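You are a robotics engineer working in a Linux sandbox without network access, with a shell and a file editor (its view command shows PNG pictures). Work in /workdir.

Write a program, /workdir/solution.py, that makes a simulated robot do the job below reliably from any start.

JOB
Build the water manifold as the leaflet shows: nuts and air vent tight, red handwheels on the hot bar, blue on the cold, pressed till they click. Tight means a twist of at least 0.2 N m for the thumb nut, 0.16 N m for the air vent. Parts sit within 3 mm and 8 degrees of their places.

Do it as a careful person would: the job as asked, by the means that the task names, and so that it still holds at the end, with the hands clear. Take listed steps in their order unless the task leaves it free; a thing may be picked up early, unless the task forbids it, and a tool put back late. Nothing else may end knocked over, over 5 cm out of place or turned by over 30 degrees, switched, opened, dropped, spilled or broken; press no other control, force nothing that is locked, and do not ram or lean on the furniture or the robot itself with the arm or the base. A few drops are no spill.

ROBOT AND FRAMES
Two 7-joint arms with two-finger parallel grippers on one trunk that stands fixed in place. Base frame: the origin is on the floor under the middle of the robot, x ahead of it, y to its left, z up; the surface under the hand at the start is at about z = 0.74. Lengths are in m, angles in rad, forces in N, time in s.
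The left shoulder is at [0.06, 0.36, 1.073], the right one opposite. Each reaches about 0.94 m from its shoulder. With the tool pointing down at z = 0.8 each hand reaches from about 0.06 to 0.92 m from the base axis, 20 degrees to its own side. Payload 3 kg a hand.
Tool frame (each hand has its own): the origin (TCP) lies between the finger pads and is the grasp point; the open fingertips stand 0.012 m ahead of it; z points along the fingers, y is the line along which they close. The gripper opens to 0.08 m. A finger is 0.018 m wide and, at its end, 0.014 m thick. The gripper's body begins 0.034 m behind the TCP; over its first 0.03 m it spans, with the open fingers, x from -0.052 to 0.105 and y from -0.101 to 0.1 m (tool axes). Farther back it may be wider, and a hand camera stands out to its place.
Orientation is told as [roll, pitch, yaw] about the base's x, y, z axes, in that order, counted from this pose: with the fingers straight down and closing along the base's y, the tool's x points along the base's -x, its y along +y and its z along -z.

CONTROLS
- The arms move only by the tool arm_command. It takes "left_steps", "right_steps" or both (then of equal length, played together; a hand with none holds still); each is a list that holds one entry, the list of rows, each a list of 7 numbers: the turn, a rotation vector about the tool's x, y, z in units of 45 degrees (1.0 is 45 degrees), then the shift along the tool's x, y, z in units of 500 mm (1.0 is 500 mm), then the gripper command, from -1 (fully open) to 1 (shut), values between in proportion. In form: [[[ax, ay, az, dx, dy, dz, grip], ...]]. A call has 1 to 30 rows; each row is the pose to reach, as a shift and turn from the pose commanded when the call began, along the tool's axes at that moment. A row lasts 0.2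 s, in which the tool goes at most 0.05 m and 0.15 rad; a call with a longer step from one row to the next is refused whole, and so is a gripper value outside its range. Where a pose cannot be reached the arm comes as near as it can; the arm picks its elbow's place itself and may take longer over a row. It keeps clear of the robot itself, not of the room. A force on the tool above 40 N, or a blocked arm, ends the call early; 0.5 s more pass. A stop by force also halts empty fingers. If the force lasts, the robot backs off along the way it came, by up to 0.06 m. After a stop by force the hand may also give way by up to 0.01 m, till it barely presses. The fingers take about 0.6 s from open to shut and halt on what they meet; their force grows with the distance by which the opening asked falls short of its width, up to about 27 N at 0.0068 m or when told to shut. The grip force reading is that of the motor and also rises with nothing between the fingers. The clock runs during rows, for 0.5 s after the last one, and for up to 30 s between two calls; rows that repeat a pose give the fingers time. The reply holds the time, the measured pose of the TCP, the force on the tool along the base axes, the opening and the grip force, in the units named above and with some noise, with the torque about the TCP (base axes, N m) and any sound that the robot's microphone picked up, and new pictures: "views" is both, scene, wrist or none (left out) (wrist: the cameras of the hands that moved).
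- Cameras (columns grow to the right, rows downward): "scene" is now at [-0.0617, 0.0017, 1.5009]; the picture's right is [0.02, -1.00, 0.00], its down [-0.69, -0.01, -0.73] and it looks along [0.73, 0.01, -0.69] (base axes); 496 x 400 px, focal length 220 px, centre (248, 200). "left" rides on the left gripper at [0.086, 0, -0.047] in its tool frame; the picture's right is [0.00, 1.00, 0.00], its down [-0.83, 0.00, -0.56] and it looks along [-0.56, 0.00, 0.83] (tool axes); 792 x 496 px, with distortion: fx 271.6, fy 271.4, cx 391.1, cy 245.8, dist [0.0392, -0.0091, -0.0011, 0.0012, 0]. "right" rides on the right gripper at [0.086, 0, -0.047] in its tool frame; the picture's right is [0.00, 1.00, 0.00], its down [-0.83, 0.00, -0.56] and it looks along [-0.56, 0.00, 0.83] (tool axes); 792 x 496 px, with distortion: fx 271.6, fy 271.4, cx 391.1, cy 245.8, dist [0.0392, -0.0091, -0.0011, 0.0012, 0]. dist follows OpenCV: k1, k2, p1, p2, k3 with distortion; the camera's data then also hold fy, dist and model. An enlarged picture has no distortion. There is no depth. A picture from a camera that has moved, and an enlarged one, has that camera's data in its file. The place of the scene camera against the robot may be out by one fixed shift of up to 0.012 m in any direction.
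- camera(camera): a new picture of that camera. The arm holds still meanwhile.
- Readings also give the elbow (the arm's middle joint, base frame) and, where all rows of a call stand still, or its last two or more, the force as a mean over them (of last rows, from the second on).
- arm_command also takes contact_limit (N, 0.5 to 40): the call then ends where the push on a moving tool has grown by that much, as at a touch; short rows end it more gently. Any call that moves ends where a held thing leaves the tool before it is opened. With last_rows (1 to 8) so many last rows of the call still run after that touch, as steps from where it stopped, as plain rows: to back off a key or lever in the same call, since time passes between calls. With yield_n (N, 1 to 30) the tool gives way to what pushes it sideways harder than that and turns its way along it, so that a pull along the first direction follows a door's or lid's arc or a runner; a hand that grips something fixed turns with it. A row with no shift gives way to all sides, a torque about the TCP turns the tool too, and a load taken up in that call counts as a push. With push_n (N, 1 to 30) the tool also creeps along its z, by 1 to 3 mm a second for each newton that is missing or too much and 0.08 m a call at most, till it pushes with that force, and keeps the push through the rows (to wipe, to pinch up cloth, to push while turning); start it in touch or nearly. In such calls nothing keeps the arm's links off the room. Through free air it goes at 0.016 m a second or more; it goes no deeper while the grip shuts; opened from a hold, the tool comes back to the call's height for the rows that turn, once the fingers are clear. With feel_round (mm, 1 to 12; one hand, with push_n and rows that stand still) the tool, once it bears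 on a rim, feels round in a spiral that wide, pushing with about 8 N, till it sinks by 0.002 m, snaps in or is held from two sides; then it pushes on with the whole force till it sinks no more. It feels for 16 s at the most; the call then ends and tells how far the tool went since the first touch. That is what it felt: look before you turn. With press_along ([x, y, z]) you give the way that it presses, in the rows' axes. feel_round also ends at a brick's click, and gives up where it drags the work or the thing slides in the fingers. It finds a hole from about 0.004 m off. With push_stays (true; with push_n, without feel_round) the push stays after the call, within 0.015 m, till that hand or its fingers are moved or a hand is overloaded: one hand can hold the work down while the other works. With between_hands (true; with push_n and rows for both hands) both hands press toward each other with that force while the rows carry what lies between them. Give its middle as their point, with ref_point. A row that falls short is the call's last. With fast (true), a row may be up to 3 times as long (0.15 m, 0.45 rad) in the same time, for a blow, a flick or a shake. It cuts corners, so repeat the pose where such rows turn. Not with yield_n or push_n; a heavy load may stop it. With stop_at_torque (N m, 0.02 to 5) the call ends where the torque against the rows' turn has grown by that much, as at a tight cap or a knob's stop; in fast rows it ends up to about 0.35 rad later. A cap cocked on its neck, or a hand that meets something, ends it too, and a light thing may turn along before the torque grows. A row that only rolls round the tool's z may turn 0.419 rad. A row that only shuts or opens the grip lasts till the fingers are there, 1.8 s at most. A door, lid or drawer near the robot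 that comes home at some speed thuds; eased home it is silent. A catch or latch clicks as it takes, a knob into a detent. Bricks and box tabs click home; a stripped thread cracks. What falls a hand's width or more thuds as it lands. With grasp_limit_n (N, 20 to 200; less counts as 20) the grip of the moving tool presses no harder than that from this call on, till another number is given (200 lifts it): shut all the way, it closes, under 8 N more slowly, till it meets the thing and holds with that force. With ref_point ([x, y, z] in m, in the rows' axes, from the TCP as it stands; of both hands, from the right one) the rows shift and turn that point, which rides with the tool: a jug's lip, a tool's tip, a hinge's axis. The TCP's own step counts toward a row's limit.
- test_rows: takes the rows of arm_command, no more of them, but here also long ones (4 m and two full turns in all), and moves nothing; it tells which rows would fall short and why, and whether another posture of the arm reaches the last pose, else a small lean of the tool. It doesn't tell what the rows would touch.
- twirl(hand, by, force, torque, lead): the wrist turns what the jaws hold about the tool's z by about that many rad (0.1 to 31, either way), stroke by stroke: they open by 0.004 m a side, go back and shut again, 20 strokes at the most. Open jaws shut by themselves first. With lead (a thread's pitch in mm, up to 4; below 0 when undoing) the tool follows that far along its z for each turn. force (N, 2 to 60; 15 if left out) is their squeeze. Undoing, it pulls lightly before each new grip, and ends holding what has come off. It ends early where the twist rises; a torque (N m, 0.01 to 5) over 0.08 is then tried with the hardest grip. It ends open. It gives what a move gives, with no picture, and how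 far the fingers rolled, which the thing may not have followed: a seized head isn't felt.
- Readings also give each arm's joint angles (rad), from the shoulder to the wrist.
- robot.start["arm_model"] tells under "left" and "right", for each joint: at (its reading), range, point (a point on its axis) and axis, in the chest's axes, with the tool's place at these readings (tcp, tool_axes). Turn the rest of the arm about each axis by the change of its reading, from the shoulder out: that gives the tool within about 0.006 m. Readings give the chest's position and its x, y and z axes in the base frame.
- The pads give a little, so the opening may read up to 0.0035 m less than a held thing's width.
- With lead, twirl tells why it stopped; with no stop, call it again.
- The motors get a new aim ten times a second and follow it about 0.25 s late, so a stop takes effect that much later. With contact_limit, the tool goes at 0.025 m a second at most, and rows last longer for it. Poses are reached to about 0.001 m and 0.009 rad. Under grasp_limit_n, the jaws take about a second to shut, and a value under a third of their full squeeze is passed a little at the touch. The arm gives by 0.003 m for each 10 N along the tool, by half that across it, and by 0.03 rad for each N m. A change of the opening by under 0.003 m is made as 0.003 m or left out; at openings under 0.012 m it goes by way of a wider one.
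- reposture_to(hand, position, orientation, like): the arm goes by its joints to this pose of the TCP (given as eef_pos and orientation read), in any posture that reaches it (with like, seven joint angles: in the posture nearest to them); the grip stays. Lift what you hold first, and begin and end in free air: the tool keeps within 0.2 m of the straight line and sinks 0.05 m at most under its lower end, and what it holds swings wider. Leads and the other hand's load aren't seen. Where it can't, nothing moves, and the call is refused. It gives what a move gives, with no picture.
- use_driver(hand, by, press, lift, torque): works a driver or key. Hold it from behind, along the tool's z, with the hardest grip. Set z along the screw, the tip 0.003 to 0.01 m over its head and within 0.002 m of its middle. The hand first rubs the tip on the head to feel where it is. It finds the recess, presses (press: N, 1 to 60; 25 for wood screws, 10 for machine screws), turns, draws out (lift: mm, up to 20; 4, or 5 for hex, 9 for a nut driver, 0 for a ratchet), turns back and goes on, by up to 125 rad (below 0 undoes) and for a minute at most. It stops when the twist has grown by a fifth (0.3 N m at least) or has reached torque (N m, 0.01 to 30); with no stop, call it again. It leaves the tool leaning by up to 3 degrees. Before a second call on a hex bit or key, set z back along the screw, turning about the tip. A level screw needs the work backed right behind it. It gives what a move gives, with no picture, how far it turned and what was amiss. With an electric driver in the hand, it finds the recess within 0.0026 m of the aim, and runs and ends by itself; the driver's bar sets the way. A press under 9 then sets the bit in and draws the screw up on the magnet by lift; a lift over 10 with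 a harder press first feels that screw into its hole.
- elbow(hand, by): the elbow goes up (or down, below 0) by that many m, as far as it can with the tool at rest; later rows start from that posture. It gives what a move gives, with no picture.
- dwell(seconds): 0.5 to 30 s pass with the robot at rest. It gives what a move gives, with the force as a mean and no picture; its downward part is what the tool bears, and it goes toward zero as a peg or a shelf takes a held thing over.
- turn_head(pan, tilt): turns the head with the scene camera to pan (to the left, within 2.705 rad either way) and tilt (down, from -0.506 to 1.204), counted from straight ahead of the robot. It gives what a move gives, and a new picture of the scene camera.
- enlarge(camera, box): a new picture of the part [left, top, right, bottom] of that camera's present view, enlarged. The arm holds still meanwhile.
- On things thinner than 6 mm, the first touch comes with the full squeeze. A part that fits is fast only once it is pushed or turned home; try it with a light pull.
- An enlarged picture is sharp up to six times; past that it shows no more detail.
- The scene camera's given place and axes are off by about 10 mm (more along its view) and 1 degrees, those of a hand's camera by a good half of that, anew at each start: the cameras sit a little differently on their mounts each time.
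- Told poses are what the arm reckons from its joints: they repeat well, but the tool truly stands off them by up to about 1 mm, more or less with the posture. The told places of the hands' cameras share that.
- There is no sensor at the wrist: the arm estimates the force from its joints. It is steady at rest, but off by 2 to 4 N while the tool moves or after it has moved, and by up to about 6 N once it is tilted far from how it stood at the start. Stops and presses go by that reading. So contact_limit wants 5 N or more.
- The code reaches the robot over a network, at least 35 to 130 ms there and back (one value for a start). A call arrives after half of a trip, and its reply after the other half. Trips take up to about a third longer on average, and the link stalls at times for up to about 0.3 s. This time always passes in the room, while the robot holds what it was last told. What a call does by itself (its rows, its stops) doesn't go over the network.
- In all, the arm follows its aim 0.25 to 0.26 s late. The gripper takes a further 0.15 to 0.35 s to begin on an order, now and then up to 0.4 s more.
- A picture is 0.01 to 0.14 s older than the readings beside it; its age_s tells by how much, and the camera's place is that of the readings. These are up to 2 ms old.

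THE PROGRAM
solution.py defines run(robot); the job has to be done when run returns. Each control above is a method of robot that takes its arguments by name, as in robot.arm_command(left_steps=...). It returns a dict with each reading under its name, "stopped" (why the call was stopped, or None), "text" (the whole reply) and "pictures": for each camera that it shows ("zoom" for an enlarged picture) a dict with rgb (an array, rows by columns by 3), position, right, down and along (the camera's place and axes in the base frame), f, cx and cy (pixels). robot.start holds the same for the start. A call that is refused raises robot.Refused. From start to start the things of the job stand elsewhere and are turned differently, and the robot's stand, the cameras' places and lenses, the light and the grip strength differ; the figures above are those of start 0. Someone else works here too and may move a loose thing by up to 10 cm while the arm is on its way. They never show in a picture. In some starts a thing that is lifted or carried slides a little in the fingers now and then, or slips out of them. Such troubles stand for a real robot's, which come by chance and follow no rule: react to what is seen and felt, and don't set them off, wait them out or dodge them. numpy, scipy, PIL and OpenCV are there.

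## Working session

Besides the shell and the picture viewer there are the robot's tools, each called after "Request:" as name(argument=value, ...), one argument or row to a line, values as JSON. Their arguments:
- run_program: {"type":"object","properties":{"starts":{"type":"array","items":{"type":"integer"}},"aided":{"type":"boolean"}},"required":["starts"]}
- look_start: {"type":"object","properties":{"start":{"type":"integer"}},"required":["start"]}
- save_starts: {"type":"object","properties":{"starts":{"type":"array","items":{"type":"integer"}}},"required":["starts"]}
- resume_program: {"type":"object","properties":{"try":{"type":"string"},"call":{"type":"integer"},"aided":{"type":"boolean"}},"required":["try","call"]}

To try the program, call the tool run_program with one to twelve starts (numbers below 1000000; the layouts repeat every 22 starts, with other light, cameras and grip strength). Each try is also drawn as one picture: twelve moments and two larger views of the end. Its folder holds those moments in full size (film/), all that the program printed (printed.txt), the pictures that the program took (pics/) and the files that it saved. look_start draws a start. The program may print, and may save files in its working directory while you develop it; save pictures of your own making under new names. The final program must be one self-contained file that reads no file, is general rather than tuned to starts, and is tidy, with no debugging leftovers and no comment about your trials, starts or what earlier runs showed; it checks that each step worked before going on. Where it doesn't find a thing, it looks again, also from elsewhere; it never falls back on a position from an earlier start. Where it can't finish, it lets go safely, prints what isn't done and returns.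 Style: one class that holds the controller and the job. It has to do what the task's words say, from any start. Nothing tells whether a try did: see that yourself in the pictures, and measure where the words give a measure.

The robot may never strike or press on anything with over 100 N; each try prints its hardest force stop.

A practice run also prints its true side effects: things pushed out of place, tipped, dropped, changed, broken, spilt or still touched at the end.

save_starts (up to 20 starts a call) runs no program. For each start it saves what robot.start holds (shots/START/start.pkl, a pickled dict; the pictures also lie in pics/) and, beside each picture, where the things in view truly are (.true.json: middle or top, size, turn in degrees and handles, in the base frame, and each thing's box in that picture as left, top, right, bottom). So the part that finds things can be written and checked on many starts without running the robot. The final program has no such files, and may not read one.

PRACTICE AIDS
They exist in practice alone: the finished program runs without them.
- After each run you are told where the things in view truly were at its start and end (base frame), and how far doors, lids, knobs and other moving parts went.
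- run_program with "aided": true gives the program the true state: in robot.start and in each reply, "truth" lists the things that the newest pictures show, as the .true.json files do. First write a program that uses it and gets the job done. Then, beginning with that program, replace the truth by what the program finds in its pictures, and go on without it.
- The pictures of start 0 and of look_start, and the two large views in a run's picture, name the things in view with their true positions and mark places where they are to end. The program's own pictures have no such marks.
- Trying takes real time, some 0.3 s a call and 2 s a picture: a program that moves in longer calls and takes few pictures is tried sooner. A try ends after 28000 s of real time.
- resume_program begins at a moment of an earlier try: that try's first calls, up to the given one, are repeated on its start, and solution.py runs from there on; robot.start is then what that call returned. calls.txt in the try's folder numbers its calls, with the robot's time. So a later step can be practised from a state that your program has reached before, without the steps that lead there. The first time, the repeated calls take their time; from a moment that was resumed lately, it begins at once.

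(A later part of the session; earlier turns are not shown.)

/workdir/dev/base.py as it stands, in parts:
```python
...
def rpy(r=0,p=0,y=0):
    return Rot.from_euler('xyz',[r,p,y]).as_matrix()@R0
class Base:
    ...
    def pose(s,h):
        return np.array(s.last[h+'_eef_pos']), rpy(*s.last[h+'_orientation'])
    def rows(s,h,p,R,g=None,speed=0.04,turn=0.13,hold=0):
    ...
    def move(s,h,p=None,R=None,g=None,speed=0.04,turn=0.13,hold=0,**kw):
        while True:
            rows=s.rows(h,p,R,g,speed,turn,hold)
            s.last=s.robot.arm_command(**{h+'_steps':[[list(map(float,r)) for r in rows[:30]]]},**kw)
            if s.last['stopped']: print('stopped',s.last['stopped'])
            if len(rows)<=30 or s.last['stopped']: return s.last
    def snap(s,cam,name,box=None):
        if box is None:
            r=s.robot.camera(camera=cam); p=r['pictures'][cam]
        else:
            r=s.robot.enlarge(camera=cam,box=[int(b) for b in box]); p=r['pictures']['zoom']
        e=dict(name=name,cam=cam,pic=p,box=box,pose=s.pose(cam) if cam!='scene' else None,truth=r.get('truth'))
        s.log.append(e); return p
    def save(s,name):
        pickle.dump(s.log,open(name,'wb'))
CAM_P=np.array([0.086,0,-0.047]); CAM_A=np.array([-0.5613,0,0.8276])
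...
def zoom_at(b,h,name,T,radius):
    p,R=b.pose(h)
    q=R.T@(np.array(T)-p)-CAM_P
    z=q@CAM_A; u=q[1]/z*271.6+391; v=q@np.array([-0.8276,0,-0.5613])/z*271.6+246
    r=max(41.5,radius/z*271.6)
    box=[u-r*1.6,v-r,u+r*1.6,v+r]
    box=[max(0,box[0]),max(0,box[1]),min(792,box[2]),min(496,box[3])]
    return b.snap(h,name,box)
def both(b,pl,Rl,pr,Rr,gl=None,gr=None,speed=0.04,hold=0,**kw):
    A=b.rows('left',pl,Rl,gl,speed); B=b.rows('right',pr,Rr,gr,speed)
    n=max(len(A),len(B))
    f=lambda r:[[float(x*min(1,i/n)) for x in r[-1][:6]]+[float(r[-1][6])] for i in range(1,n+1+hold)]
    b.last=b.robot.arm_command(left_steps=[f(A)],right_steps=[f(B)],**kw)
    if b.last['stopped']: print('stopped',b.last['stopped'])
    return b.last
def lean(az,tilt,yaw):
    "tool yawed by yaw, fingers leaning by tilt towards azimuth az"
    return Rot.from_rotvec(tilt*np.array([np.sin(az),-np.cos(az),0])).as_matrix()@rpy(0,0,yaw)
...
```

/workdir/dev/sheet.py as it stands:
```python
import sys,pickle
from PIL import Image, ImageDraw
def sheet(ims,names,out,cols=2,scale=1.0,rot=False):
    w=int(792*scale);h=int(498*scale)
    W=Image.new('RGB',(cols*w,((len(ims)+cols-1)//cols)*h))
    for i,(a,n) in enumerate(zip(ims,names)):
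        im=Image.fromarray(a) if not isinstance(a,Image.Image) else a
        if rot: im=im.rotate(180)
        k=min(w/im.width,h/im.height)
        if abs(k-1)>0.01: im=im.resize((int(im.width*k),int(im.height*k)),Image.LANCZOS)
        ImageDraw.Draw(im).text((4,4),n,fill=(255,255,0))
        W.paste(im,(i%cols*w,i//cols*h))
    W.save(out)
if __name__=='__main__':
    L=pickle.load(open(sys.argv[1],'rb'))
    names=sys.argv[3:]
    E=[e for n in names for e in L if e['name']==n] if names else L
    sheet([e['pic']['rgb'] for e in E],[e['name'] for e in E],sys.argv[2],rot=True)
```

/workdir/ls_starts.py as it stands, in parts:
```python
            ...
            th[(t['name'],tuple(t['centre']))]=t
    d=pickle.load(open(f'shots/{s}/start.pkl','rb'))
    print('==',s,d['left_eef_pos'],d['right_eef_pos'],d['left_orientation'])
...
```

Request:
run_program(
  starts=[13,17,18,5],
  aided=true,
)

```text
start 13: the program ran to its end; ended at 81 s after 53 calls; force stops 0; side effects: none; picture: runs/008_start13/film.png
truly, at the start (base frame, m): manifold mounting board middle [0.718, 0.053, 0.782], turned -93.0 degrees; hot manifold bar middle [0.734, 0.283, 0.763], turned 3.0 degrees; valve insert middle [0.783, 0.478, 0.763], turned -79.0 degrees; valve insert middle [0.793, 0.429, 0.763], turned -79.0 degrees; valve insert middle [0.803, 0.38, 0.763], turned -79.0 degrees; cold manifold bar middle [0.758, -0.191, 0.763], turned -1.0 degrees; valve insert middle [0.832, 0.488, 0.763], turned -79.0 degrees; valve insert middle [0.842, 0.439, 0.763], turned -79.0 degrees; valve insert middle [0.852, 0.39, 0.763], turned -79.0 degrees; clamp bar middle [0.711, 0.41, 0.749], turned 6.0 degrees; clamp bar middle [0.624, 0.451, 0.749], turned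 2.0 degrees; red handwheel middle [0.894, -0.261, 0.748], turned -111.0 degrees; red handwheel middle [0.831, -0.26, 0.748], turned -107.0 degrees; red handwheel middle [0.929, -0.382, 0.748], turned -58.0 degrees; blue handwheel middle [0.772, -0.259, 0.748], turned -67.0 degrees; blue handwheel middle [0.736, -0.325, 0.748], turned -99.0 degrees
truly, at the end (base frame, m): manifold mounting board middle [0.718, 0.053, 0.782], turned -93.0 degrees; hot manifold bar middle [0.734, 0.283, 0.763], turned 3.0 degrees; valve insert middle [0.783, 0.478, 0.763], turned -79.0 degrees; valve insert middle [0.793, 0.429, 0.763], turned -79.0 degrees; valve insert middle [0.803, 0.38, 0.763], turned -79.0 degrees; cold manifold bar middle [0.758, -0.191, 0.763], turned -1.0 degrees; valve insert middle [0.832, 0.488, 0.763], turned -79.0 degrees; valve insert middle [0.842, 0.439, 0.763], turned -79.0 degrees; valve insert middle [0.852, 0.39, 0.763], turned -79.0 degrees; clamp bar middle [0.711, 0.41, 0.749], turned 6.0 degrees; clamp bar middle [0.624, 0.451, 0.749], turned 2.0 degrees; red handwheel middle [0.894, -0.261, 0.748], turned -111.0 degrees; red handwheel middle [0.831, -0.26, 0.748], turned -107.0 degrees; red handwheel middle [0.929, -0.382, 0.748], turned -58.0 degrees; blue handwheel middle [0.772, -0.259, 0.748], turned -67.0 degrees; blue handwheel middle [0.736, -0.325, 0.748], turned -99.0 degrees

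start 17: the program ran to its end; ended at 83 s after 53 calls; force stops 0; side effects: none; picture: runs/008_start17/film.png
truly, at the start (base frame, m): manifold mounting board middle [0.713, 0.045, 0.782], turned -97.0 degrees; hot manifold bar middle [0.76, 0.283, 0.763], turned 3.0 degrees; valve insert middle [0.851, 0.518, 0.763], turned -111.0 degrees; valve insert middle [0.832, 0.472, 0.763], turned -111.0 degrees; valve insert middle [0.814, 0.425, 0.763], turned -111.0 degrees; cold manifold bar middle [0.766, -0.18, 0.763], turned 0.0 degrees; valve insert middle [0.897, 0.5, 0.763], turned -111.0 degrees; valve insert middle [0.879, 0.454, 0.763], turned -111.0 degrees; valve insert middle [0.861, 0.407, 0.763], turned -111.0 degrees; clamp bar middle [0.722, 0.456, 0.749], turned 16.0 degrees; clamp bar middle [0.637, 0.451, 0.749], turned 1.0 degrees; red handwheel middle [0.876, -0.25, 0.748], turned -106.0 degrees; red handwheel middle [0.763, -0.317, 0.748], turned -82.0 degrees; red handwheel middle [0.821, -0.427, 0.748], turned -59.0 degrees; blue handwheel middle [0.798, -0.259, 0.748], turned -86.0 degrees; blue handwheel middle [0.825, -0.335, 0.748], turned -90.0 degrees
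truly, at the end (base frame, m): manifold mounting board middle [0.713, 0.045, 0.782], turned -97.0 degrees; hot manifold bar middle [0.76, 0.283, 0.763], turned 3.0 degrees; valve insert middle [0.851, 0.518, 0.763], turned -111.0 degrees; valve insert middle [0.832, 0.472, 0.763], turned -111.0 degrees; valve insert middle [0.814, 0.425, 0.763], turned -111.0 degrees; cold manifold bar middle [0.766, -0.18, 0.763], turned 0.0 degrees; valve insert middle [0.897, 0.5, 0.763], turned -111.0 degrees; valve insert middle [0.879, 0.454, 0.763], turned -111.0 degrees; valve insert middle [0.861, 0.407, 0.763], turned -111.0 degrees; clamp bar middle [0.722, 0.456, 0.749], turned 16.0 degrees; clamp bar middle [0.637, 0.451, 0.749], turned 1.0 degrees; red handwheel middle [0.876, -0.25, 0.748], turned -106.0 degrees; red handwheel middle [0.763, -0.317, 0.748], turned -82.0 degrees; red handwheel middle [0.821, -0.427, 0.748], turned -59.0 degrees; blue handwheel middle [0.798, -0.259, 0.748], turned -86.0 degrees; blue handwheel middle [0.825, -0.335, 0.748], turned -90.0 degrees

start 18: the program ran to its end; ended at 78 s after 53 calls; force stops 0; side effects: none; picture: runs/008_start18/film.png
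truly, at the start (base frame, m): manifold mounting board middle [0.717, 0.042, 0.782], turned -98.0 degrees; hot manifold bar middle [0.827, 0.284, 0.763], turned -1.0 degrees; valve insert middle [0.782, 0.511, 0.763], turned -82.0 degrees; valve insert middle [0.789, 0.461, 0.763], turned -82.0 degrees; valve insert middle [0.796, 0.412, 0.763], turned -82.0 degrees; cold manifold bar middle [0.804, -0.194, 0.763], turned -1.0 degrees; valve insert middle [0.831, 0.518, 0.763], turned -82.0 degrees; valve insert middle [0.838, 0.468, 0.763], turned -82.0 degrees; valve insert middle [0.845, 0.419, 0.763], turned -82.0 degrees; clamp bar middle [0.718, 0.456, 0.749], turned 0.0 degrees; clamp bar middle [0.626, 0.445, 0.749], turned 18.0 degrees; red handwheel middle [0.896, -0.277, 0.748], turned -81.0 degrees; red handwheel middle [0.754, -0.319, 0.748], turned -79.0 degrees; red handwheel middle [0.875, -0.406, 0.748], turned -78.0 degrees; blue handwheel middle [0.82, -0.258, 0.748], turned -84.0 degrees; blue handwheel middle [0.854, -0.342, 0.748], turned -76.0 degrees
truly, at the end (base frame, m): manifold mounting board middle [0.717, 0.042, 0.782], turned -98.0 degrees; hot manifold bar middle [0.827, 0.284, 0.763], turned -1.0 degrees; valve insert middle [0.782, 0.511, 0.763], turned -82.0 degrees; valve insert middle [0.789, 0.461, 0.763], turned -82.0 degrees; valve insert middle [0.796, 0.412, 0.763], turned -82.0 degrees; cold manifold bar middle [0.804, -0.194, 0.763], turned -1.0 degrees; valve insert middle [0.831, 0.518, 0.763], turned -82.0 degrees; valve insert middle [0.838, 0.468, 0.763], turned -82.0 degrees; valve insert middle [0.845, 0.419, 0.763], turned -82.0 degrees; clamp bar middle [0.718, 0.456, 0.749], turned 0.0 degrees; clamp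 bar middle [0.626, 0.445, 0.749], turned 18.0 degrees; red handwheel middle [0.896, -0.277, 0.748], turned -81.0 degrees; red handwheel middle [0.754, -0.319, 0.748], turned -79.0 degrees; red handwheel middle [0.875, -0.406, 0.748], turned -78.0 degrees; blue handwheel middle [0.82, -0.258, 0.748], turned -84.0 degrees; blue handwheel middle [0.854, -0.342, 0.748], turned -76.0 degrees

start 5: the program ran to its end; ended at 82 s after 53 calls; force stops 0; side effects: none; picture: runs/008_start5/film.png
truly, at the start (base frame, m): manifold mounting board middle [0.72, 0.061, 0.782], turned -87.0 degrees; hot manifold bar middle [0.772, 0.297, 0.763], turned 2.0 degrees; valve insert middle [0.84, 0.5, 0.763], turned -117.0 degrees; valve insert middle [0.817, 0.455, 0.763], turned -117.0 degrees; valve insert middle [0.794, 0.411, 0.763], turned -117.0 degrees; cold manifold bar middle [0.73, -0.167, 0.763], turned -4.0 degrees; valve insert middle [0.884, 0.477, 0.763], turned -117.0 degrees; valve insert middle [0.861, 0.432, 0.763], turned -117.0 degrees; valve insert middle [0.838, 0.388, 0.763], turned -117.0 degrees; clamp bar middle [0.711, 0.422, 0.749], turned 4.0 degrees; clamp bar middle [0.65, 0.443, 0.749], turned -1.0 degrees; red handwheel middle [0.918, -0.276, 0.748], turned -62.0 degrees; red handwheel middle [0.718, -0.311, 0.748], turned -66.0 degrees; red handwheel middle [0.908, -0.343, 0.748], turned -109.0 degrees; blue handwheel middle [0.787, -0.24, 0.748], turned -91.0 degrees; blue handwheel middle [0.845, -0.312, 0.748], turned -83.0 degrees
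truly, at the end (base frame, m): manifold mounting board middle [0.72, 0.061, 0.782], turned -87.0 degrees; hot manifold bar middle [0.772, 0.297, 0.763], turned 2.0 degrees; valve insert middle [0.84, 0.5, 0.763], turned -117.0 degrees; valve insert middle [0.817, 0.455, 0.763], turned -117.0 degrees; cold manifold bar middle [0.73, -0.167, 0.763], turned -4.0 degrees; valve insert middle [0.884, 0.477, 0.763], turned -117.0 degrees; clamp bar middle [0.711, 0.422, 0.749], turned 4.0 degrees; clamp bar middle [0.65, 0.443, 0.749], turned -1.0 degrees; red handwheel middle [0.918, -0.276, 0.748], turned -62.0 degrees; red handwheel middle [0.718, -0.311, 0.748], turned -66.0 degrees; red handwheel middle [0.908, -0.343, 0.748], turned -109.0 degrees; blue handwheel middle [0.787, -0.24, 0.748], turned -91.0 degrees; blue handwheel middle [0.845, -0.312, 0.748], turned -83.0 degrees; blue handwheel middle [0.773, -0.419, 0.748], turned -63.0 degrees; thumb nut middle [0.695, -0.246, 0.747], turned -93.0 degrees; thumb nut middle [0.658, -0.357, 0.747], turned -105.0 degrees
```

```bash
cd /workdir; python3 dev/sheet.py runs/008_start13/geo.pkl v/a.png left_finger-1 left_finger0.6 left_board0 left_board5 right_board4 right_board7
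```

```text
(no output)
```

View /workdir/v/a.png

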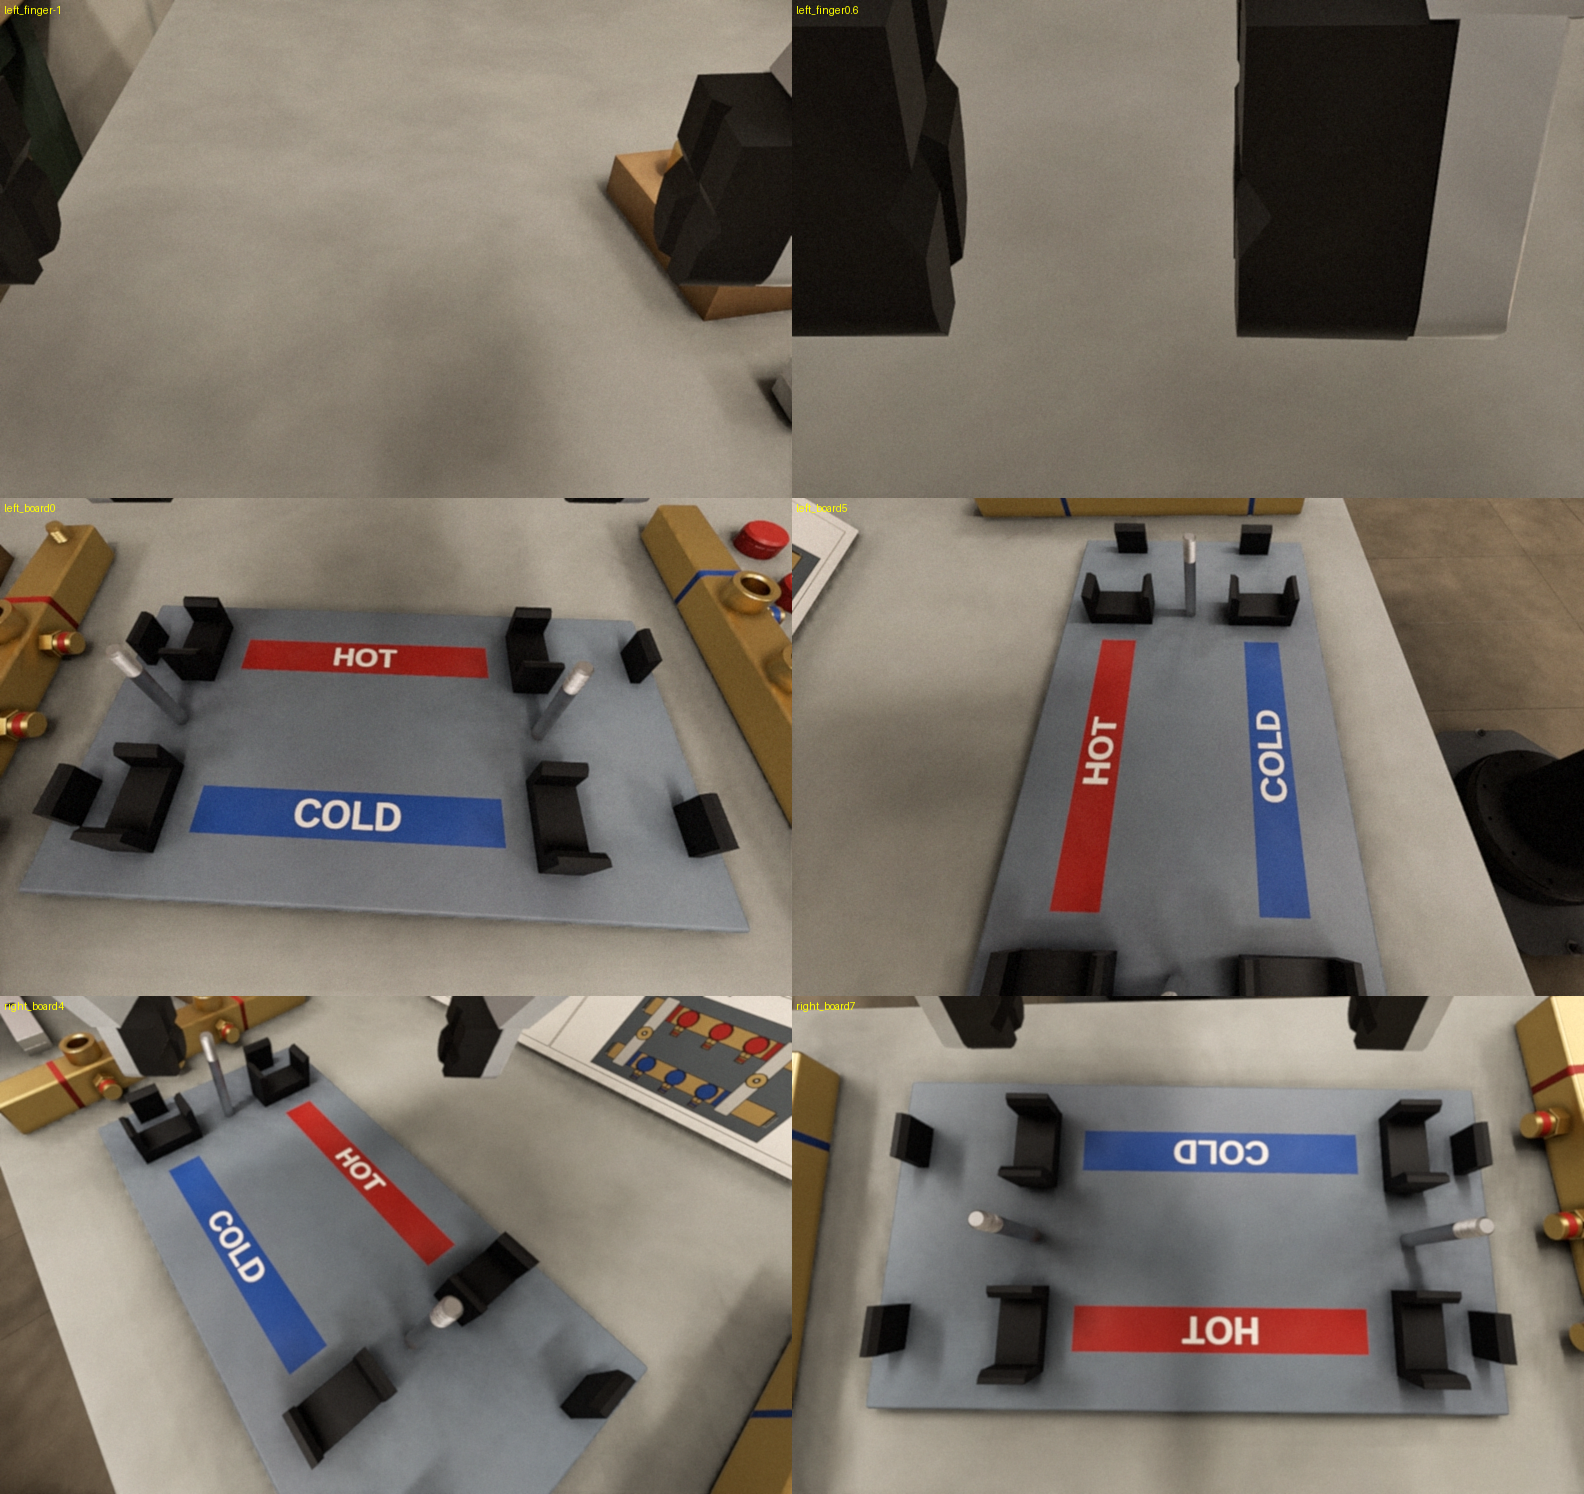

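```bash
cd /workdir
cat > dev/cal.py <<'E'
import pickle,cv2,numpy as np,sys
from scipy.spatial.transform import Rotation as Rot
from scipy.optimize import least_squares
from scipy.ndimage import map_coordinates
def quad(img,score,thr):
    m=(cv2.GaussianBlur(score,(0,0),1.5)>thr).astype(np.uint8)
    n,lab,st,_=cv2.connectedComponentsWithStats(m)
    k=1+np.argmax(st[1:,4])
    c=max(cv2.findContours((lab==k).astype(np.uint8),cv2.RETR_EXTERNAL,cv2.CHAIN_APPROX_NONE)[0],key=len)
    hull=cv2.convexHull(c)
    for e in np.arange(1,20,0.5):
        q=cv2.approxPolyDP(hull,e,True)
        if len(q)<=4: break
    if len(q)!=4: return None
    q=q[:,0].astype(float); cen=q.mean(0); lines=[]
    for i in range(4):
        a,b=q[i],q[(i+1)%4]; t=(b-a)/np.linalg.norm(b-a); nn=np.array([-t[1],t[0]])
        if nn@(a-cen)<0: nn=-nn
        s=np.linspace(.12,.88,40)[:,None]*(b-a)+a; d=np.arange(-6,6.01,.25)
        P=s[:,None]+d[None,:,None]*nn
        pr=map_coordinates(img,[P[...,1],P[...,0]],order=1)
        hi=pr[:,:6].mean(1,keepdims=True); lo=pr[:,-6:].mean(1,keepdims=True)
        off=-6.125+((pr-lo)/(hi-lo)).sum(1)*.25
        x=np.linspace(-1,1,40); w=np.ones(40)
        for _ in range(5):
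            co=np.polyfit(x,off,1,w=w); r=off-np.polyval(co,x); w=1/np.sqrt(1+(r/.3)**2)
        p0=s[0]+nn*np.polyval(co,-1); p1=s[-1]+nn*np.polyval(co,1)
        lines.append(np.cross([*p0,1],[*p1,1]))
    C=[np.cross(lines[i-1],lines[i]) for i in range(4)]
    return np.array([c[:2]/c[2] for c in C])
M0=np.array([[0,1,0],[-0.8269,0,-0.5624],[-0.5624,0,0.8269]]);M0=Rot.from_matrix(M0).as_matrix()
def hand(e):
    p=e['pic']; Rc=Rot.from_matrix(np.array([p['right'],p['down'],p['along']])).as_matrix()
    return e['pose'][0], Rc.T@M0
def cam(e,X,dp=None):
    P,R=hand(e)
    if dp is not None: P=P+dp[:3]; R=Rot.from_rotvec(dp[3:]).as_matrix()@R
    return P+R@(np.array([0.086,0,-0.047])+X[:3]), M0@Rot.from_rotvec(X[3:6]).as_matrix().T@R.T
def proj(e,c,P,k=1):
    q=(P-c[0])@c[1].T; p=e['pic']
    return np.c_[p['cx']-.5+k*p['f']*q[:,0]/q[:,2],p['cy']-.5+k*p['f']*q[:,1]/q[:,2]]
def labels(B,D):
    u0,u1,v0,v1=D
    L=np.array([[u,s*v,0] for s in(1,-1) for u in(u0,u1) for v in(v0,v1)])
    return L@Rot.from_rotvec([0,0,B[3]]).as_matrix().T+B[:3]
def observe(e,B):
    im=e['pic']['rgb'].astype(np.float32); S=im.sum(2)+30
    out=np.full((8,2),np.nan)
    pred=proj(e,cam(e,np.zeros(6)),labels(B,[-.1,.07,.037,.063]))
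    for j,(sc,lin,thr) in enumerate((((im[...,0]-im[...,1]*1.0-abs(im[...,1]-im[...,2]))/S,im[...,0]-im[...,1],.2),((im[...,2]-im[...,0])/S,im[...,2]-im[...,0],.22))):
        m=np.zeros(sc.shape,np.uint8); cv2.fillConvexPoly(m,cv2.convexHull(pred[4*j:4*j+4].astype(np.int32)),1); m=cv2.dilate(m,np.ones((91,91)))
        q=quad(lin,sc*m,thr)
        if q is None or q.min()<5 or (q>[787,493]).any(): continue
        pp=pred[4*j:4*j+4]; pp=pp-pp.mean(0)+q.mean(0)
        idx=[np.argmin(np.linalg.norm(q-p,axis=1)) for p in pp]
        if len(set(idx))==4: out[4*j:4*j+4]=q[idx]
    return out
if __name__=='__main__':
  res={}
  for s in (13,17,18,5):
    L=pickle.load(open(f'runs/008_start{s}/geo.pkl','rb'))
    t=[t for t in L[3]['truth'] if 'board' in t['name']][0]
    B0=np.array([*t['centre'][:2],0.748,np.radians(t['yaw'])])
    for h in('left','right'):
        E=[e for e in L if e['name'].startswith(h+'_board')]
        O=[observe(e,B0) for e in E]
        def f(x):
            r=[]
            for i,(e,o) in enumerate(zip(E,O)):
                dp=x[15+6*i:21+6*i]
                r+=list(np.nan_to_num((proj(e,cam(e,x[:6],dp),labels(x[6:10],[x[10],x[10]+x[11],x[12],x[13]]),x[14])-o).ravel())/0.2)+list(dp[:3]/.0004)+list(dp[3:]/.001)
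            return np.array(r+[(x[10]+x[11]/2+.015)/1e-5,(x[14]-1)/float(sys.argv[1])])
        x0=np.r_[np.zeros(6),B0,-.1,.17,.037,.063,1,np.zeros(6*len(E))]
        r=least_squares(f,x0,loss='soft_l1',x_scale=1e-3); x=r.x
        res[s,h]=x
        rr=r.fun[:-2].reshape(len(E),-1)
        print(s,h,'X',np.round(x[:3]*1e3,1),np.round(np.degrees(x[3:6]),2),'B',np.round((x[6:9]-B0[:3])*1e3,1),round(np.degrees(x[9]),2),'lab',np.round(x[11:14]*1e3,2),'k %.4f'%x[14],'px %.2f'%(0.2*np.median(abs(rr[:,:16]))),'dp',np.round(x[15:].reshape(-1,6).std(0)*1e3,2),sum(np.isfinite(o).sum() for o in O)//2)
  pickle.dump(res,open('dev/cal.pkl','wb'))
E
python3 dev/cal.py 0.02; python3 dev/cal.py 0.00001
```

```text
13 left X [-7.7 -5.8 11. ] [-0.23 -0.02 -0.18] B [0.5 1.4 3.8] -92.73 lab [159.72  38.02  61.9 ] k 1.0038 px 0.10 dp [0.13 0.11 0.11 0.18 0.34 0.3 ] 56
13 right X [  6.7  -3.6 -10.4] [-0.16 -0.17 -0.64] B [-0.5  2.5  4.7] -92.51 lab [159.1   37.98  61.64] k 1.0066 px 0.17 dp [0.13 0.11 0.25 0.36 0.24 1.03] 60
17 left X [ 9.7 -5.9 -3.2] [ 0.03 -0.34  0.15] B [0.5 1.9 5.9] -96.49 lab [159.81  38.05  61.92] k 0.9989 px 0.15 dp [0.12 0.15 0.17 0.27 0.2  0.74] 64
17 right X [ 1.1 -5.8 -9. ] [-0.22  0.36 -0.27] B [0.7 1.7 3.4] -96.35 lab [159.67  37.98  61.93] k 1.0030 px 0.12 dp [0.05 0.21 0.19 0.26 0.18 0.85] 64
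18 left X [-7.2 -0.7  6. ] [-0.2  -0.41 -0.06] B [0.2 1.2 4. ] -97.61 lab [158.28  37.76  61.4 ] k 1.0045 px 0.17 dp [0.06 0.09 0.2  0.29 0.37 0.45] 56
18 right X [-2.9 -4.7  8.6] [ 0.15 -0.39  0.23] B [-0.1  1.2  3.8] -97.6 lab [159.29  37.94  61.74] k 1.0048 px 0.12 dp [0.09 0.15 0.18 0.16 0.19 0.41] 52
5 left X [-0.8 -7.4  1.7] [-0.37  0.35 -0.5 ] B [-0.3  2.6  3.5] -87.0 lab [160.07  38.17  61.91] k 0.9976 px 0.13 dp [0.08 0.08 0.13 0.45 0.29 0.74] 60
5 right X [ 0.3 -5.2  4.3] [-0.27 -0.09  0.42] B [-0.2  1.7  3.8] -87.39 lab [159.62  38.03  61.98] k 1.0009 px 0.16 dp [0.09 0.09 0.19 0.37 0.23 0.69] 60
13 left X [-8.1 -5.9 11. ] [-0.24  0.02 -0.26] B [0.5 1.4 4. ] -92.66 lab [160.07  38.08  62.  ] k 1.0000 px 0.11 dp [0.15 0.12 0.09 0.2  0.33 0.28] 56
13 right X [  6.   -3.3 -10.2] [-0.13 -0.12 -0.53] B [-0.4  2.5  4.9] -92.63 lab [159.65  38.08  61.8 ] k 1.0000 px 0.16 dp [0.15 0.11 0.25 0.35 0.21 1.28] 60
17 left X [ 9.8 -5.9 -3.2] [ 0.03 -0.35  0.16] B [0.5 1.9 5.9] -96.51 lab [159.7   38.02  61.88] k 1.0000 px 0.16 dp [0.12 0.16 0.16 0.27 0.2  0.75] 64
17 right X [ 0.9 -5.6 -8.9] [-0.21  0.37 -0.22] B [0.7 1.7 3.5] -96.4 lab [159.94  38.04  62.02] k 1.0000 px 0.12 dp [0.04 0.24 0.22 0.24 0.17 0.84] 64
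18 left X [-7.7 -0.8  6.2] [-0.2  -0.36 -0.12] B [0.2 1.2 4. ] -97.55 lab [158.61  37.82  61.5 ] k 1.0000 px 0.18 dp [0.04 0.06 0.19 0.36 0.37 0.51] 56
18 right X [-3.4 -4.6  8.8] [ 0.15 -0.36  0.32] B [-0.   1.3  3.9] -97.69 lab [159.7   38.02  61.87] k 1.0000 px 0.12 dp [0.06 0.12 0.15 0.13 0.15 0.49] 52
5 left X [-0.6 -7.3  1.7] [-0.38  0.33 -0.45] B [-0.3  2.6  3.4] -87.05 lab [159.83  38.11  61.84] k 1.0000 px 0.14 dp [0.07 0.09 0.1  0.42 0.3  0.71] 60
5 right X [ 0.2 -5.2  4.4] [-0.27 -0.08  0.43] B [-0.2  1.7  3.9] -87.4 lab [159.69  38.05  62.  ] k 1.0000 px 0.16 dp [0.09 0.09 0.19 0.36 0.22 0.68] 60
```

```bash
cd /workdir; cat > dev/fing.py <<'E'
import sys; sys.path.insert(0,'dev')
from cal import *
res=pickle.load(open('dev/cal.pkl','rb'))
from sheet import sheet
ims=[];names=[]
for (s,h),x in res.items():
    L=pickle.load(open(f'runs/008_start{s}/geo.pkl','rb'))
    e=[e for e in L if e['name']==f'{h}_finger0'][0]; p=e['pic']
    P,R=hand(e); c=cam(e,x[:6])
    # picture rectified onto tool plane x=0.009
    y,z=np.meshgrid(np.arange(-0.0396,0.0396,1e-4),np.arange(-0.022,0.02,1e-4))
    Q=np.c_[np.full(y.size,0.009),y.ravel(),z.ravel()]@R.T+P
    uv=proj(e,c,Q).astype(np.float32).reshape(*y.shape,2)
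    im=cv2.remap(p['rgb'],uv,None,cv2.INTER_LINEAR)
    g=im.astype(float).mean(2); w=e['width']/2
    out=[]
    for sg in(-1,1):
        j=int((sg*(w+0.005)+0.0396)/1e-4); pr=g[280:400,j-10:j+10].mean(1); k=np.argmax(np.gradient(pr)); out.append(z[280+k,0]*1e3)
        pr=g[300:315].mean(0); j=int((sg*(w+0.0095)+0.0396)/1e-4); k=np.argmax(sg*np.gradient(pr)[j-25:j+25]); out.append((y[0,j-25+k]-sg*w)*1e3)
    print(s,h,e['width'],np.round(out,2))
    ims.append(im); names.append(f'{s}{h}')
sheet(ims[:2],names[:2],'v/a.png')
E
python3 dev/fing.py; python3 - <<'E'
import json,glob
print({tuple(t['foot_top_z']) for f in glob.glob('/workdir/shots/*/pics/*.true.json') for t in json.load(open(f))['things']})
print({(t['name'],tuple(t['size'])) for f in glob.glob('/workdir/shots/*/pics/*.true.json') for t in json.load(open(f))['things']})
E
```

```text
13 left 0.0401 [ 9.9  -9.45  9.7   6.95]
13 right 0.0401 [ 9.3  -9.25  9.4   9.15]
17 left 0.04 [ 9.3 -9.2  9.1  9.2]
17 right 0.04 [10.  -9.4 10.2  9.2]
18 left 0.04 [10.6 -9.  10.6  9.3]
18 right 0.04 [10.3 -9.2 10.5  7.5]
5 left 0.04 [ 9.5 -9.3  9.6  8.8]
5 right 0.04 [ 9.9 -9.6 10.   8.9]
{(0.74, 0.757), (0.74, 0.786), (0.74, 0.823), (0.742, 0.784), (0.74, 0.758)}
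{('cold manifold bar', (0.303, 0.051, 0.046)), ('red handwheel', (0.033, 0.033, 0.017)), ('clamp bar', (0.024, 0.146, 0.018)), ('manifold mounting board', (0.34, 0.184, 0.083)), ('hot manifold bar', (0.303, 0.051, 0.046)), ('blue handwheel', (0.033, 0.033, 0.017)), ('valve insert', (0.023, 0.023, 0.042))}
```

View /workdir/v/a.png

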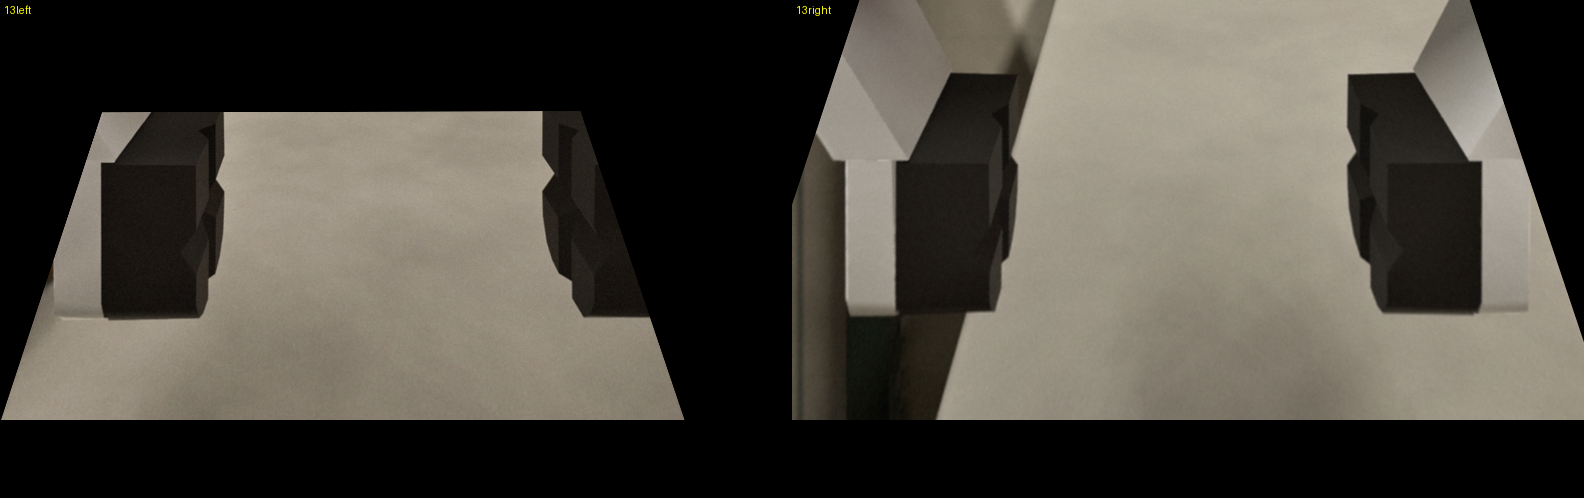

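```bash
cd /workdir; cat > dev/top.py <<'E'
import sys; sys.path.insert(0,'dev')
from cal import *
from PIL import Image
res=pickle.load(open('dev/cal.pkl','rb'))
s=18
d=pickle.load(open(f'shots/{s}/start.pkl','rb'))
out=[]
for h,ys in(('left',(0.7,0.05)),('right',(0.05,-0.6))):
    p=dict(d['pictures'][h]); K=np.array([[p['f'],0,p['cx']-.5],[0,p['fy'],p['cy']-.5],[0,0,1]])
    im=cv2.undistort(p['rgb'],K,p['dist'])
    e=dict(pic=p,pose=(np.array(d[h+'_eef_pos']),None)); c=cam(e,res[s,h][:6])
    y,x=np.meshgrid(np.arange(ys[0],ys[1],-1e-3),np.arange(1.15,0.45,-1e-3))
    uv=proj(e,c,np.c_[x.ravel(),y.ravel(),np.full(x.size,0.745)]).astype(np.float32).reshape(*x.shape,2)
    out.append(cv2.remap(im,uv,None,cv2.INTER_CUBIC))
W=np.ascontiguousarray(np.hstack(out))
for x in np.arange(0.5,1.11,0.1):
    j=int((1.15-x)*1000); cv2.line(W,(0,j),(1300,j),(0,200,0),1); cv2.putText(W,'%.1f'%x,(0,j),0,.5,(255,255,0))
for y in np.arange(-0.5,0.61,0.1):
    j=int((0.7-y)*1000); cv2.line(W,(j,0),(j,700),(0,200,0),1); cv2.putText(W,'%.1f'%y,(j,690),0,.5,(255,255,0))
Image.fromarray(W).save('v/a.png')
E
python3 dev/top.py
```

```text
(no output)
```

View /workdir/v/a.png

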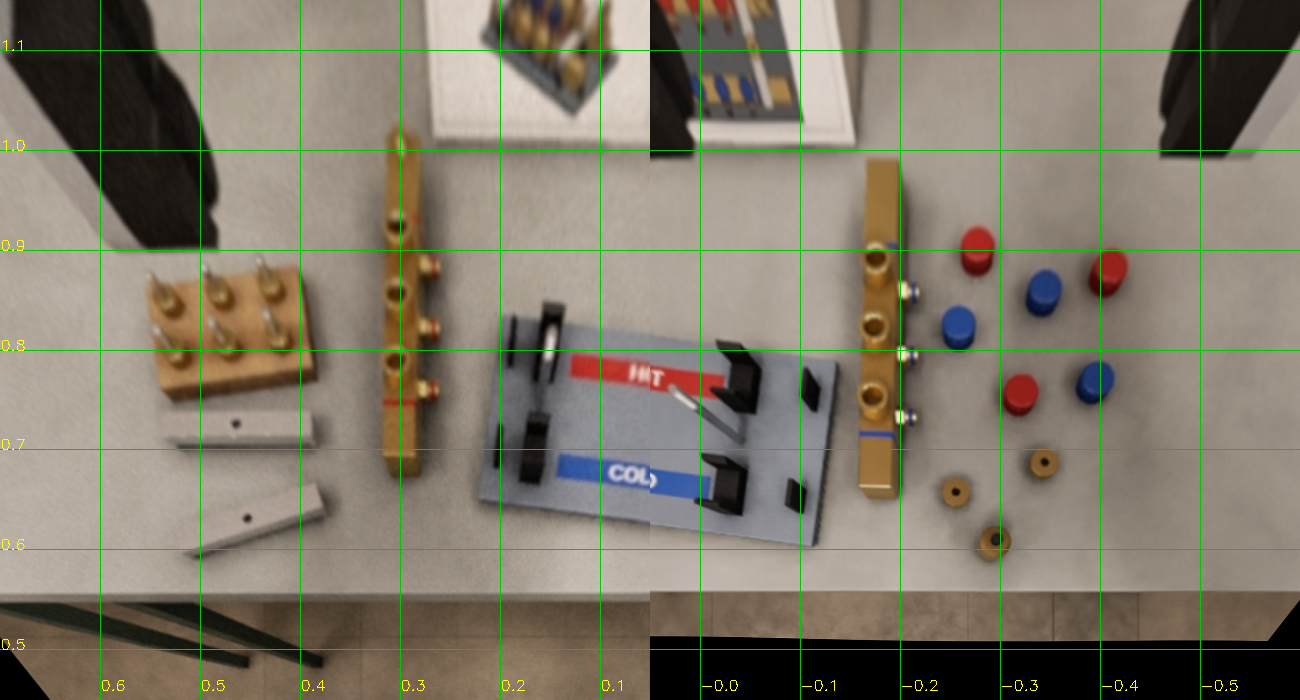

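```bash
cd /workdir; cat dev/base.py > solution.py; cat >> solution.py <<'E'
def run(robot):
    b=Base(robot)
    Z=np.array([0,0,1.])
    def views(h,name,T,rad,spec):
        T=np.array(T)
        for i,(yaw,tilt,az,a,hh) in enumerate(spec):
            R=lean(az,tilt,yaw); fwd=np.array([np.cos(yaw),np.sin(yaw),0])
            p=T-a*fwd+hh*Z-R@CAM_P
            if abs(Rot.from_matrix(b.pose(h)[1].T@R).as_rotvec()[2])>0.3 or np.linalg.norm(p-b.pose(h)[0])>0.1:
                b.move(h,b.pose(h)[0]*[1,1,0]+[0,0,0.9])
                b.move(h,p*[1,1,0]+[0,0,0.9],R)
            b.move(h,p,R,hold=2,contact_limit=None) if False else b.move(h,p,R,hold=2)
            if np.linalg.norm(p-b.pose(h)[0])>0.003: print(name,i,'short')
            zoom_at(b,h,f'{name}{i}',T,rad)
    h='right'
    S=[(0,0,0,0.085,0.12),(1.3,0,0,0.01,0.12),(-1.0,0,0,0.085,0.12)]
    views(h,'nut',[0.656,-0.254,0.747],0.025,S)
    views(h,'vent',[0.605,-0.292,0.76],0.035,[(0,0,0,0.085,0.11),(1.3,0,0,0.01,0.12),(1.3,0.3,1.3,0.12,0.05)])
    views(h,'wheel',[0.754,-0.319,0.748],0.025,S)
    views(h,'cold',[0.77,-0.19,0.765],0.11,[(0,0,0,0.12,0.16),(1.57,0,0,0.15,0.15)])
    views(h,'colda',[0.70,-0.19,0.765],0.05,[(1.57,0,0,0.1,0.11),(0,0,0,0.06,0.13),(-1.4,0,0,0.04,0.13)])
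    views(h,'cradle',[0.70,-0.06,0.765],0.06,[(1.45,0,0,0.1,0.13),(-0.13,0,0,0.1,0.13)])
    b.move(h,[0.55,-0.4,1.0],rpy())
    h='left'
    views(h,'hot',[0.827,0.29,0.765],0.17,[(1.57,0.25,0,0.06,0.22),(-1.57,0.25,0,0.1,0.22)])
    views(h,'nip',[0.96,0.29,0.775],0.03,[(0,0.35,0,0.22,0.12),(-2.9,0.6,0,-0.05,0.2)])
    views(h,'ins',[0.789,0.461,0.77],0.03,[(0,0,0,0.1,0.1),(-1.3,0,0,0.085,0.1),(-2.8,0.3,0,0.0,0.13)])
    views(h,'clamp',[0.626,0.445,0.75],0.06,[(0.3,0,0,0.1,0.11),(-1.3,0,0,0.12,0.11),(-2.8,0,0,0.03,0.14)])
    views(h,'tray',[0.815,0.465,0.75],0.09,[(0,0,0,0.15,0.15)])
    # gripper from the side
    both(b,[0.6,0.17,1.0],lean(-1.57,0.9,-1.57),[0.6,-0.17,0.98],rpy())
    b.snap('left','gripper'); zoom_at(b,'left','gripper2',[0.58,-0.17,1.01],0.1)
    b.log[-1]['other']=b.pose('right')
    b.save('geo.pkl')
E
```

```text
(no output)
```

Request:
run_program(
  starts=[18],
)

```text
start 18: the program ran to its end; ended at 158 s after 110 calls; force stops 0; side effects: none; picture: runs/009_start18/film.png
truly, at the start (base frame, m): manifold mounting board middle [0.717, 0.042, 0.782], turned -98.0 degrees; hot manifold bar middle [0.827, 0.284, 0.763], turned -1.0 degrees; valve insert middle [0.782, 0.511, 0.763], turned -82.0 degrees; valve insert middle [0.789, 0.461, 0.763], turned -82.0 degrees; valve insert middle [0.796, 0.412, 0.763], turned -82.0 degrees; cold manifold bar middle [0.804, -0.194, 0.763], turned -1.0 degrees; valve insert middle [0.831, 0.518, 0.763], turned -82.0 degrees; valve insert middle [0.838, 0.468, 0.763], turned -82.0 degrees; valve insert middle [0.845, 0.419, 0.763], turned -82.0 degrees; clamp bar middle [0.718, 0.456, 0.749], turned 0.0 degrees; clamp bar middle [0.626, 0.445, 0.749], turned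 18.0 degrees; red handwheel middle [0.896, -0.277, 0.748], turned -81.0 degrees; red handwheel middle [0.754, -0.319, 0.748], turned -79.0 degrees; red handwheel middle [0.875, -0.406, 0.748], turned -78.0 degrees; blue handwheel middle [0.82, -0.258, 0.748], turned -84.0 degrees; blue handwheel middle [0.854, -0.342, 0.748], turned -76.0 degrees
truly, at the end (base frame, m): manifold mounting board middle [0.717, 0.042, 0.782], turned -98.0 degrees; hot manifold bar middle [0.827, 0.284, 0.763], turned -1.0 degrees; cold manifold bar middle [0.804, -0.194, 0.763], turned -1.0 degrees; clamp bar middle [0.718, 0.456, 0.749], turned 0.0 degrees; clamp bar middle [0.626, 0.445, 0.749], turned 18.0 degrees; red handwheel middle [0.896, -0.277, 0.748], turned -81.0 degrees; red handwheel middle [0.754, -0.319, 0.748], turned -79.0 degrees; red handwheel middle [0.875, -0.406, 0.748], turned -78.0 degrees; blue handwheel middle [0.82, -0.258, 0.748], turned -84.0 degrees; blue handwheel middle [0.854, -0.342, 0.748], turned -76.0 degrees; blue handwheel middle [0.766, -0.393, 0.748], turned -84.0 degrees; thumb nut middle [0.656, -0.255, 0.747], turned -77.0 degrees; thumb nut middle [0.685, -0.342, 0.747], turned -122.0 degrees; air vent middle [0.603, -0.291, 0.764], turned -105.0 degrees; valve holder middle [0.813, 0.465, 0.748], turned -82.0 degrees
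```

```bash
cd /workdir; python3 dev/sheet.py runs/009_start18/geo.pkl v/a.png nut0 nut1 vent0 vent2 wheel0 ins0 clamp0 gripper2; python3 dev/sheet.py runs/009_start18/geo.pkl v/b.png hot0 hot1 nip1 colda0 colda2 cradle0 clamp1 tray0
```

```text
(no output)
```

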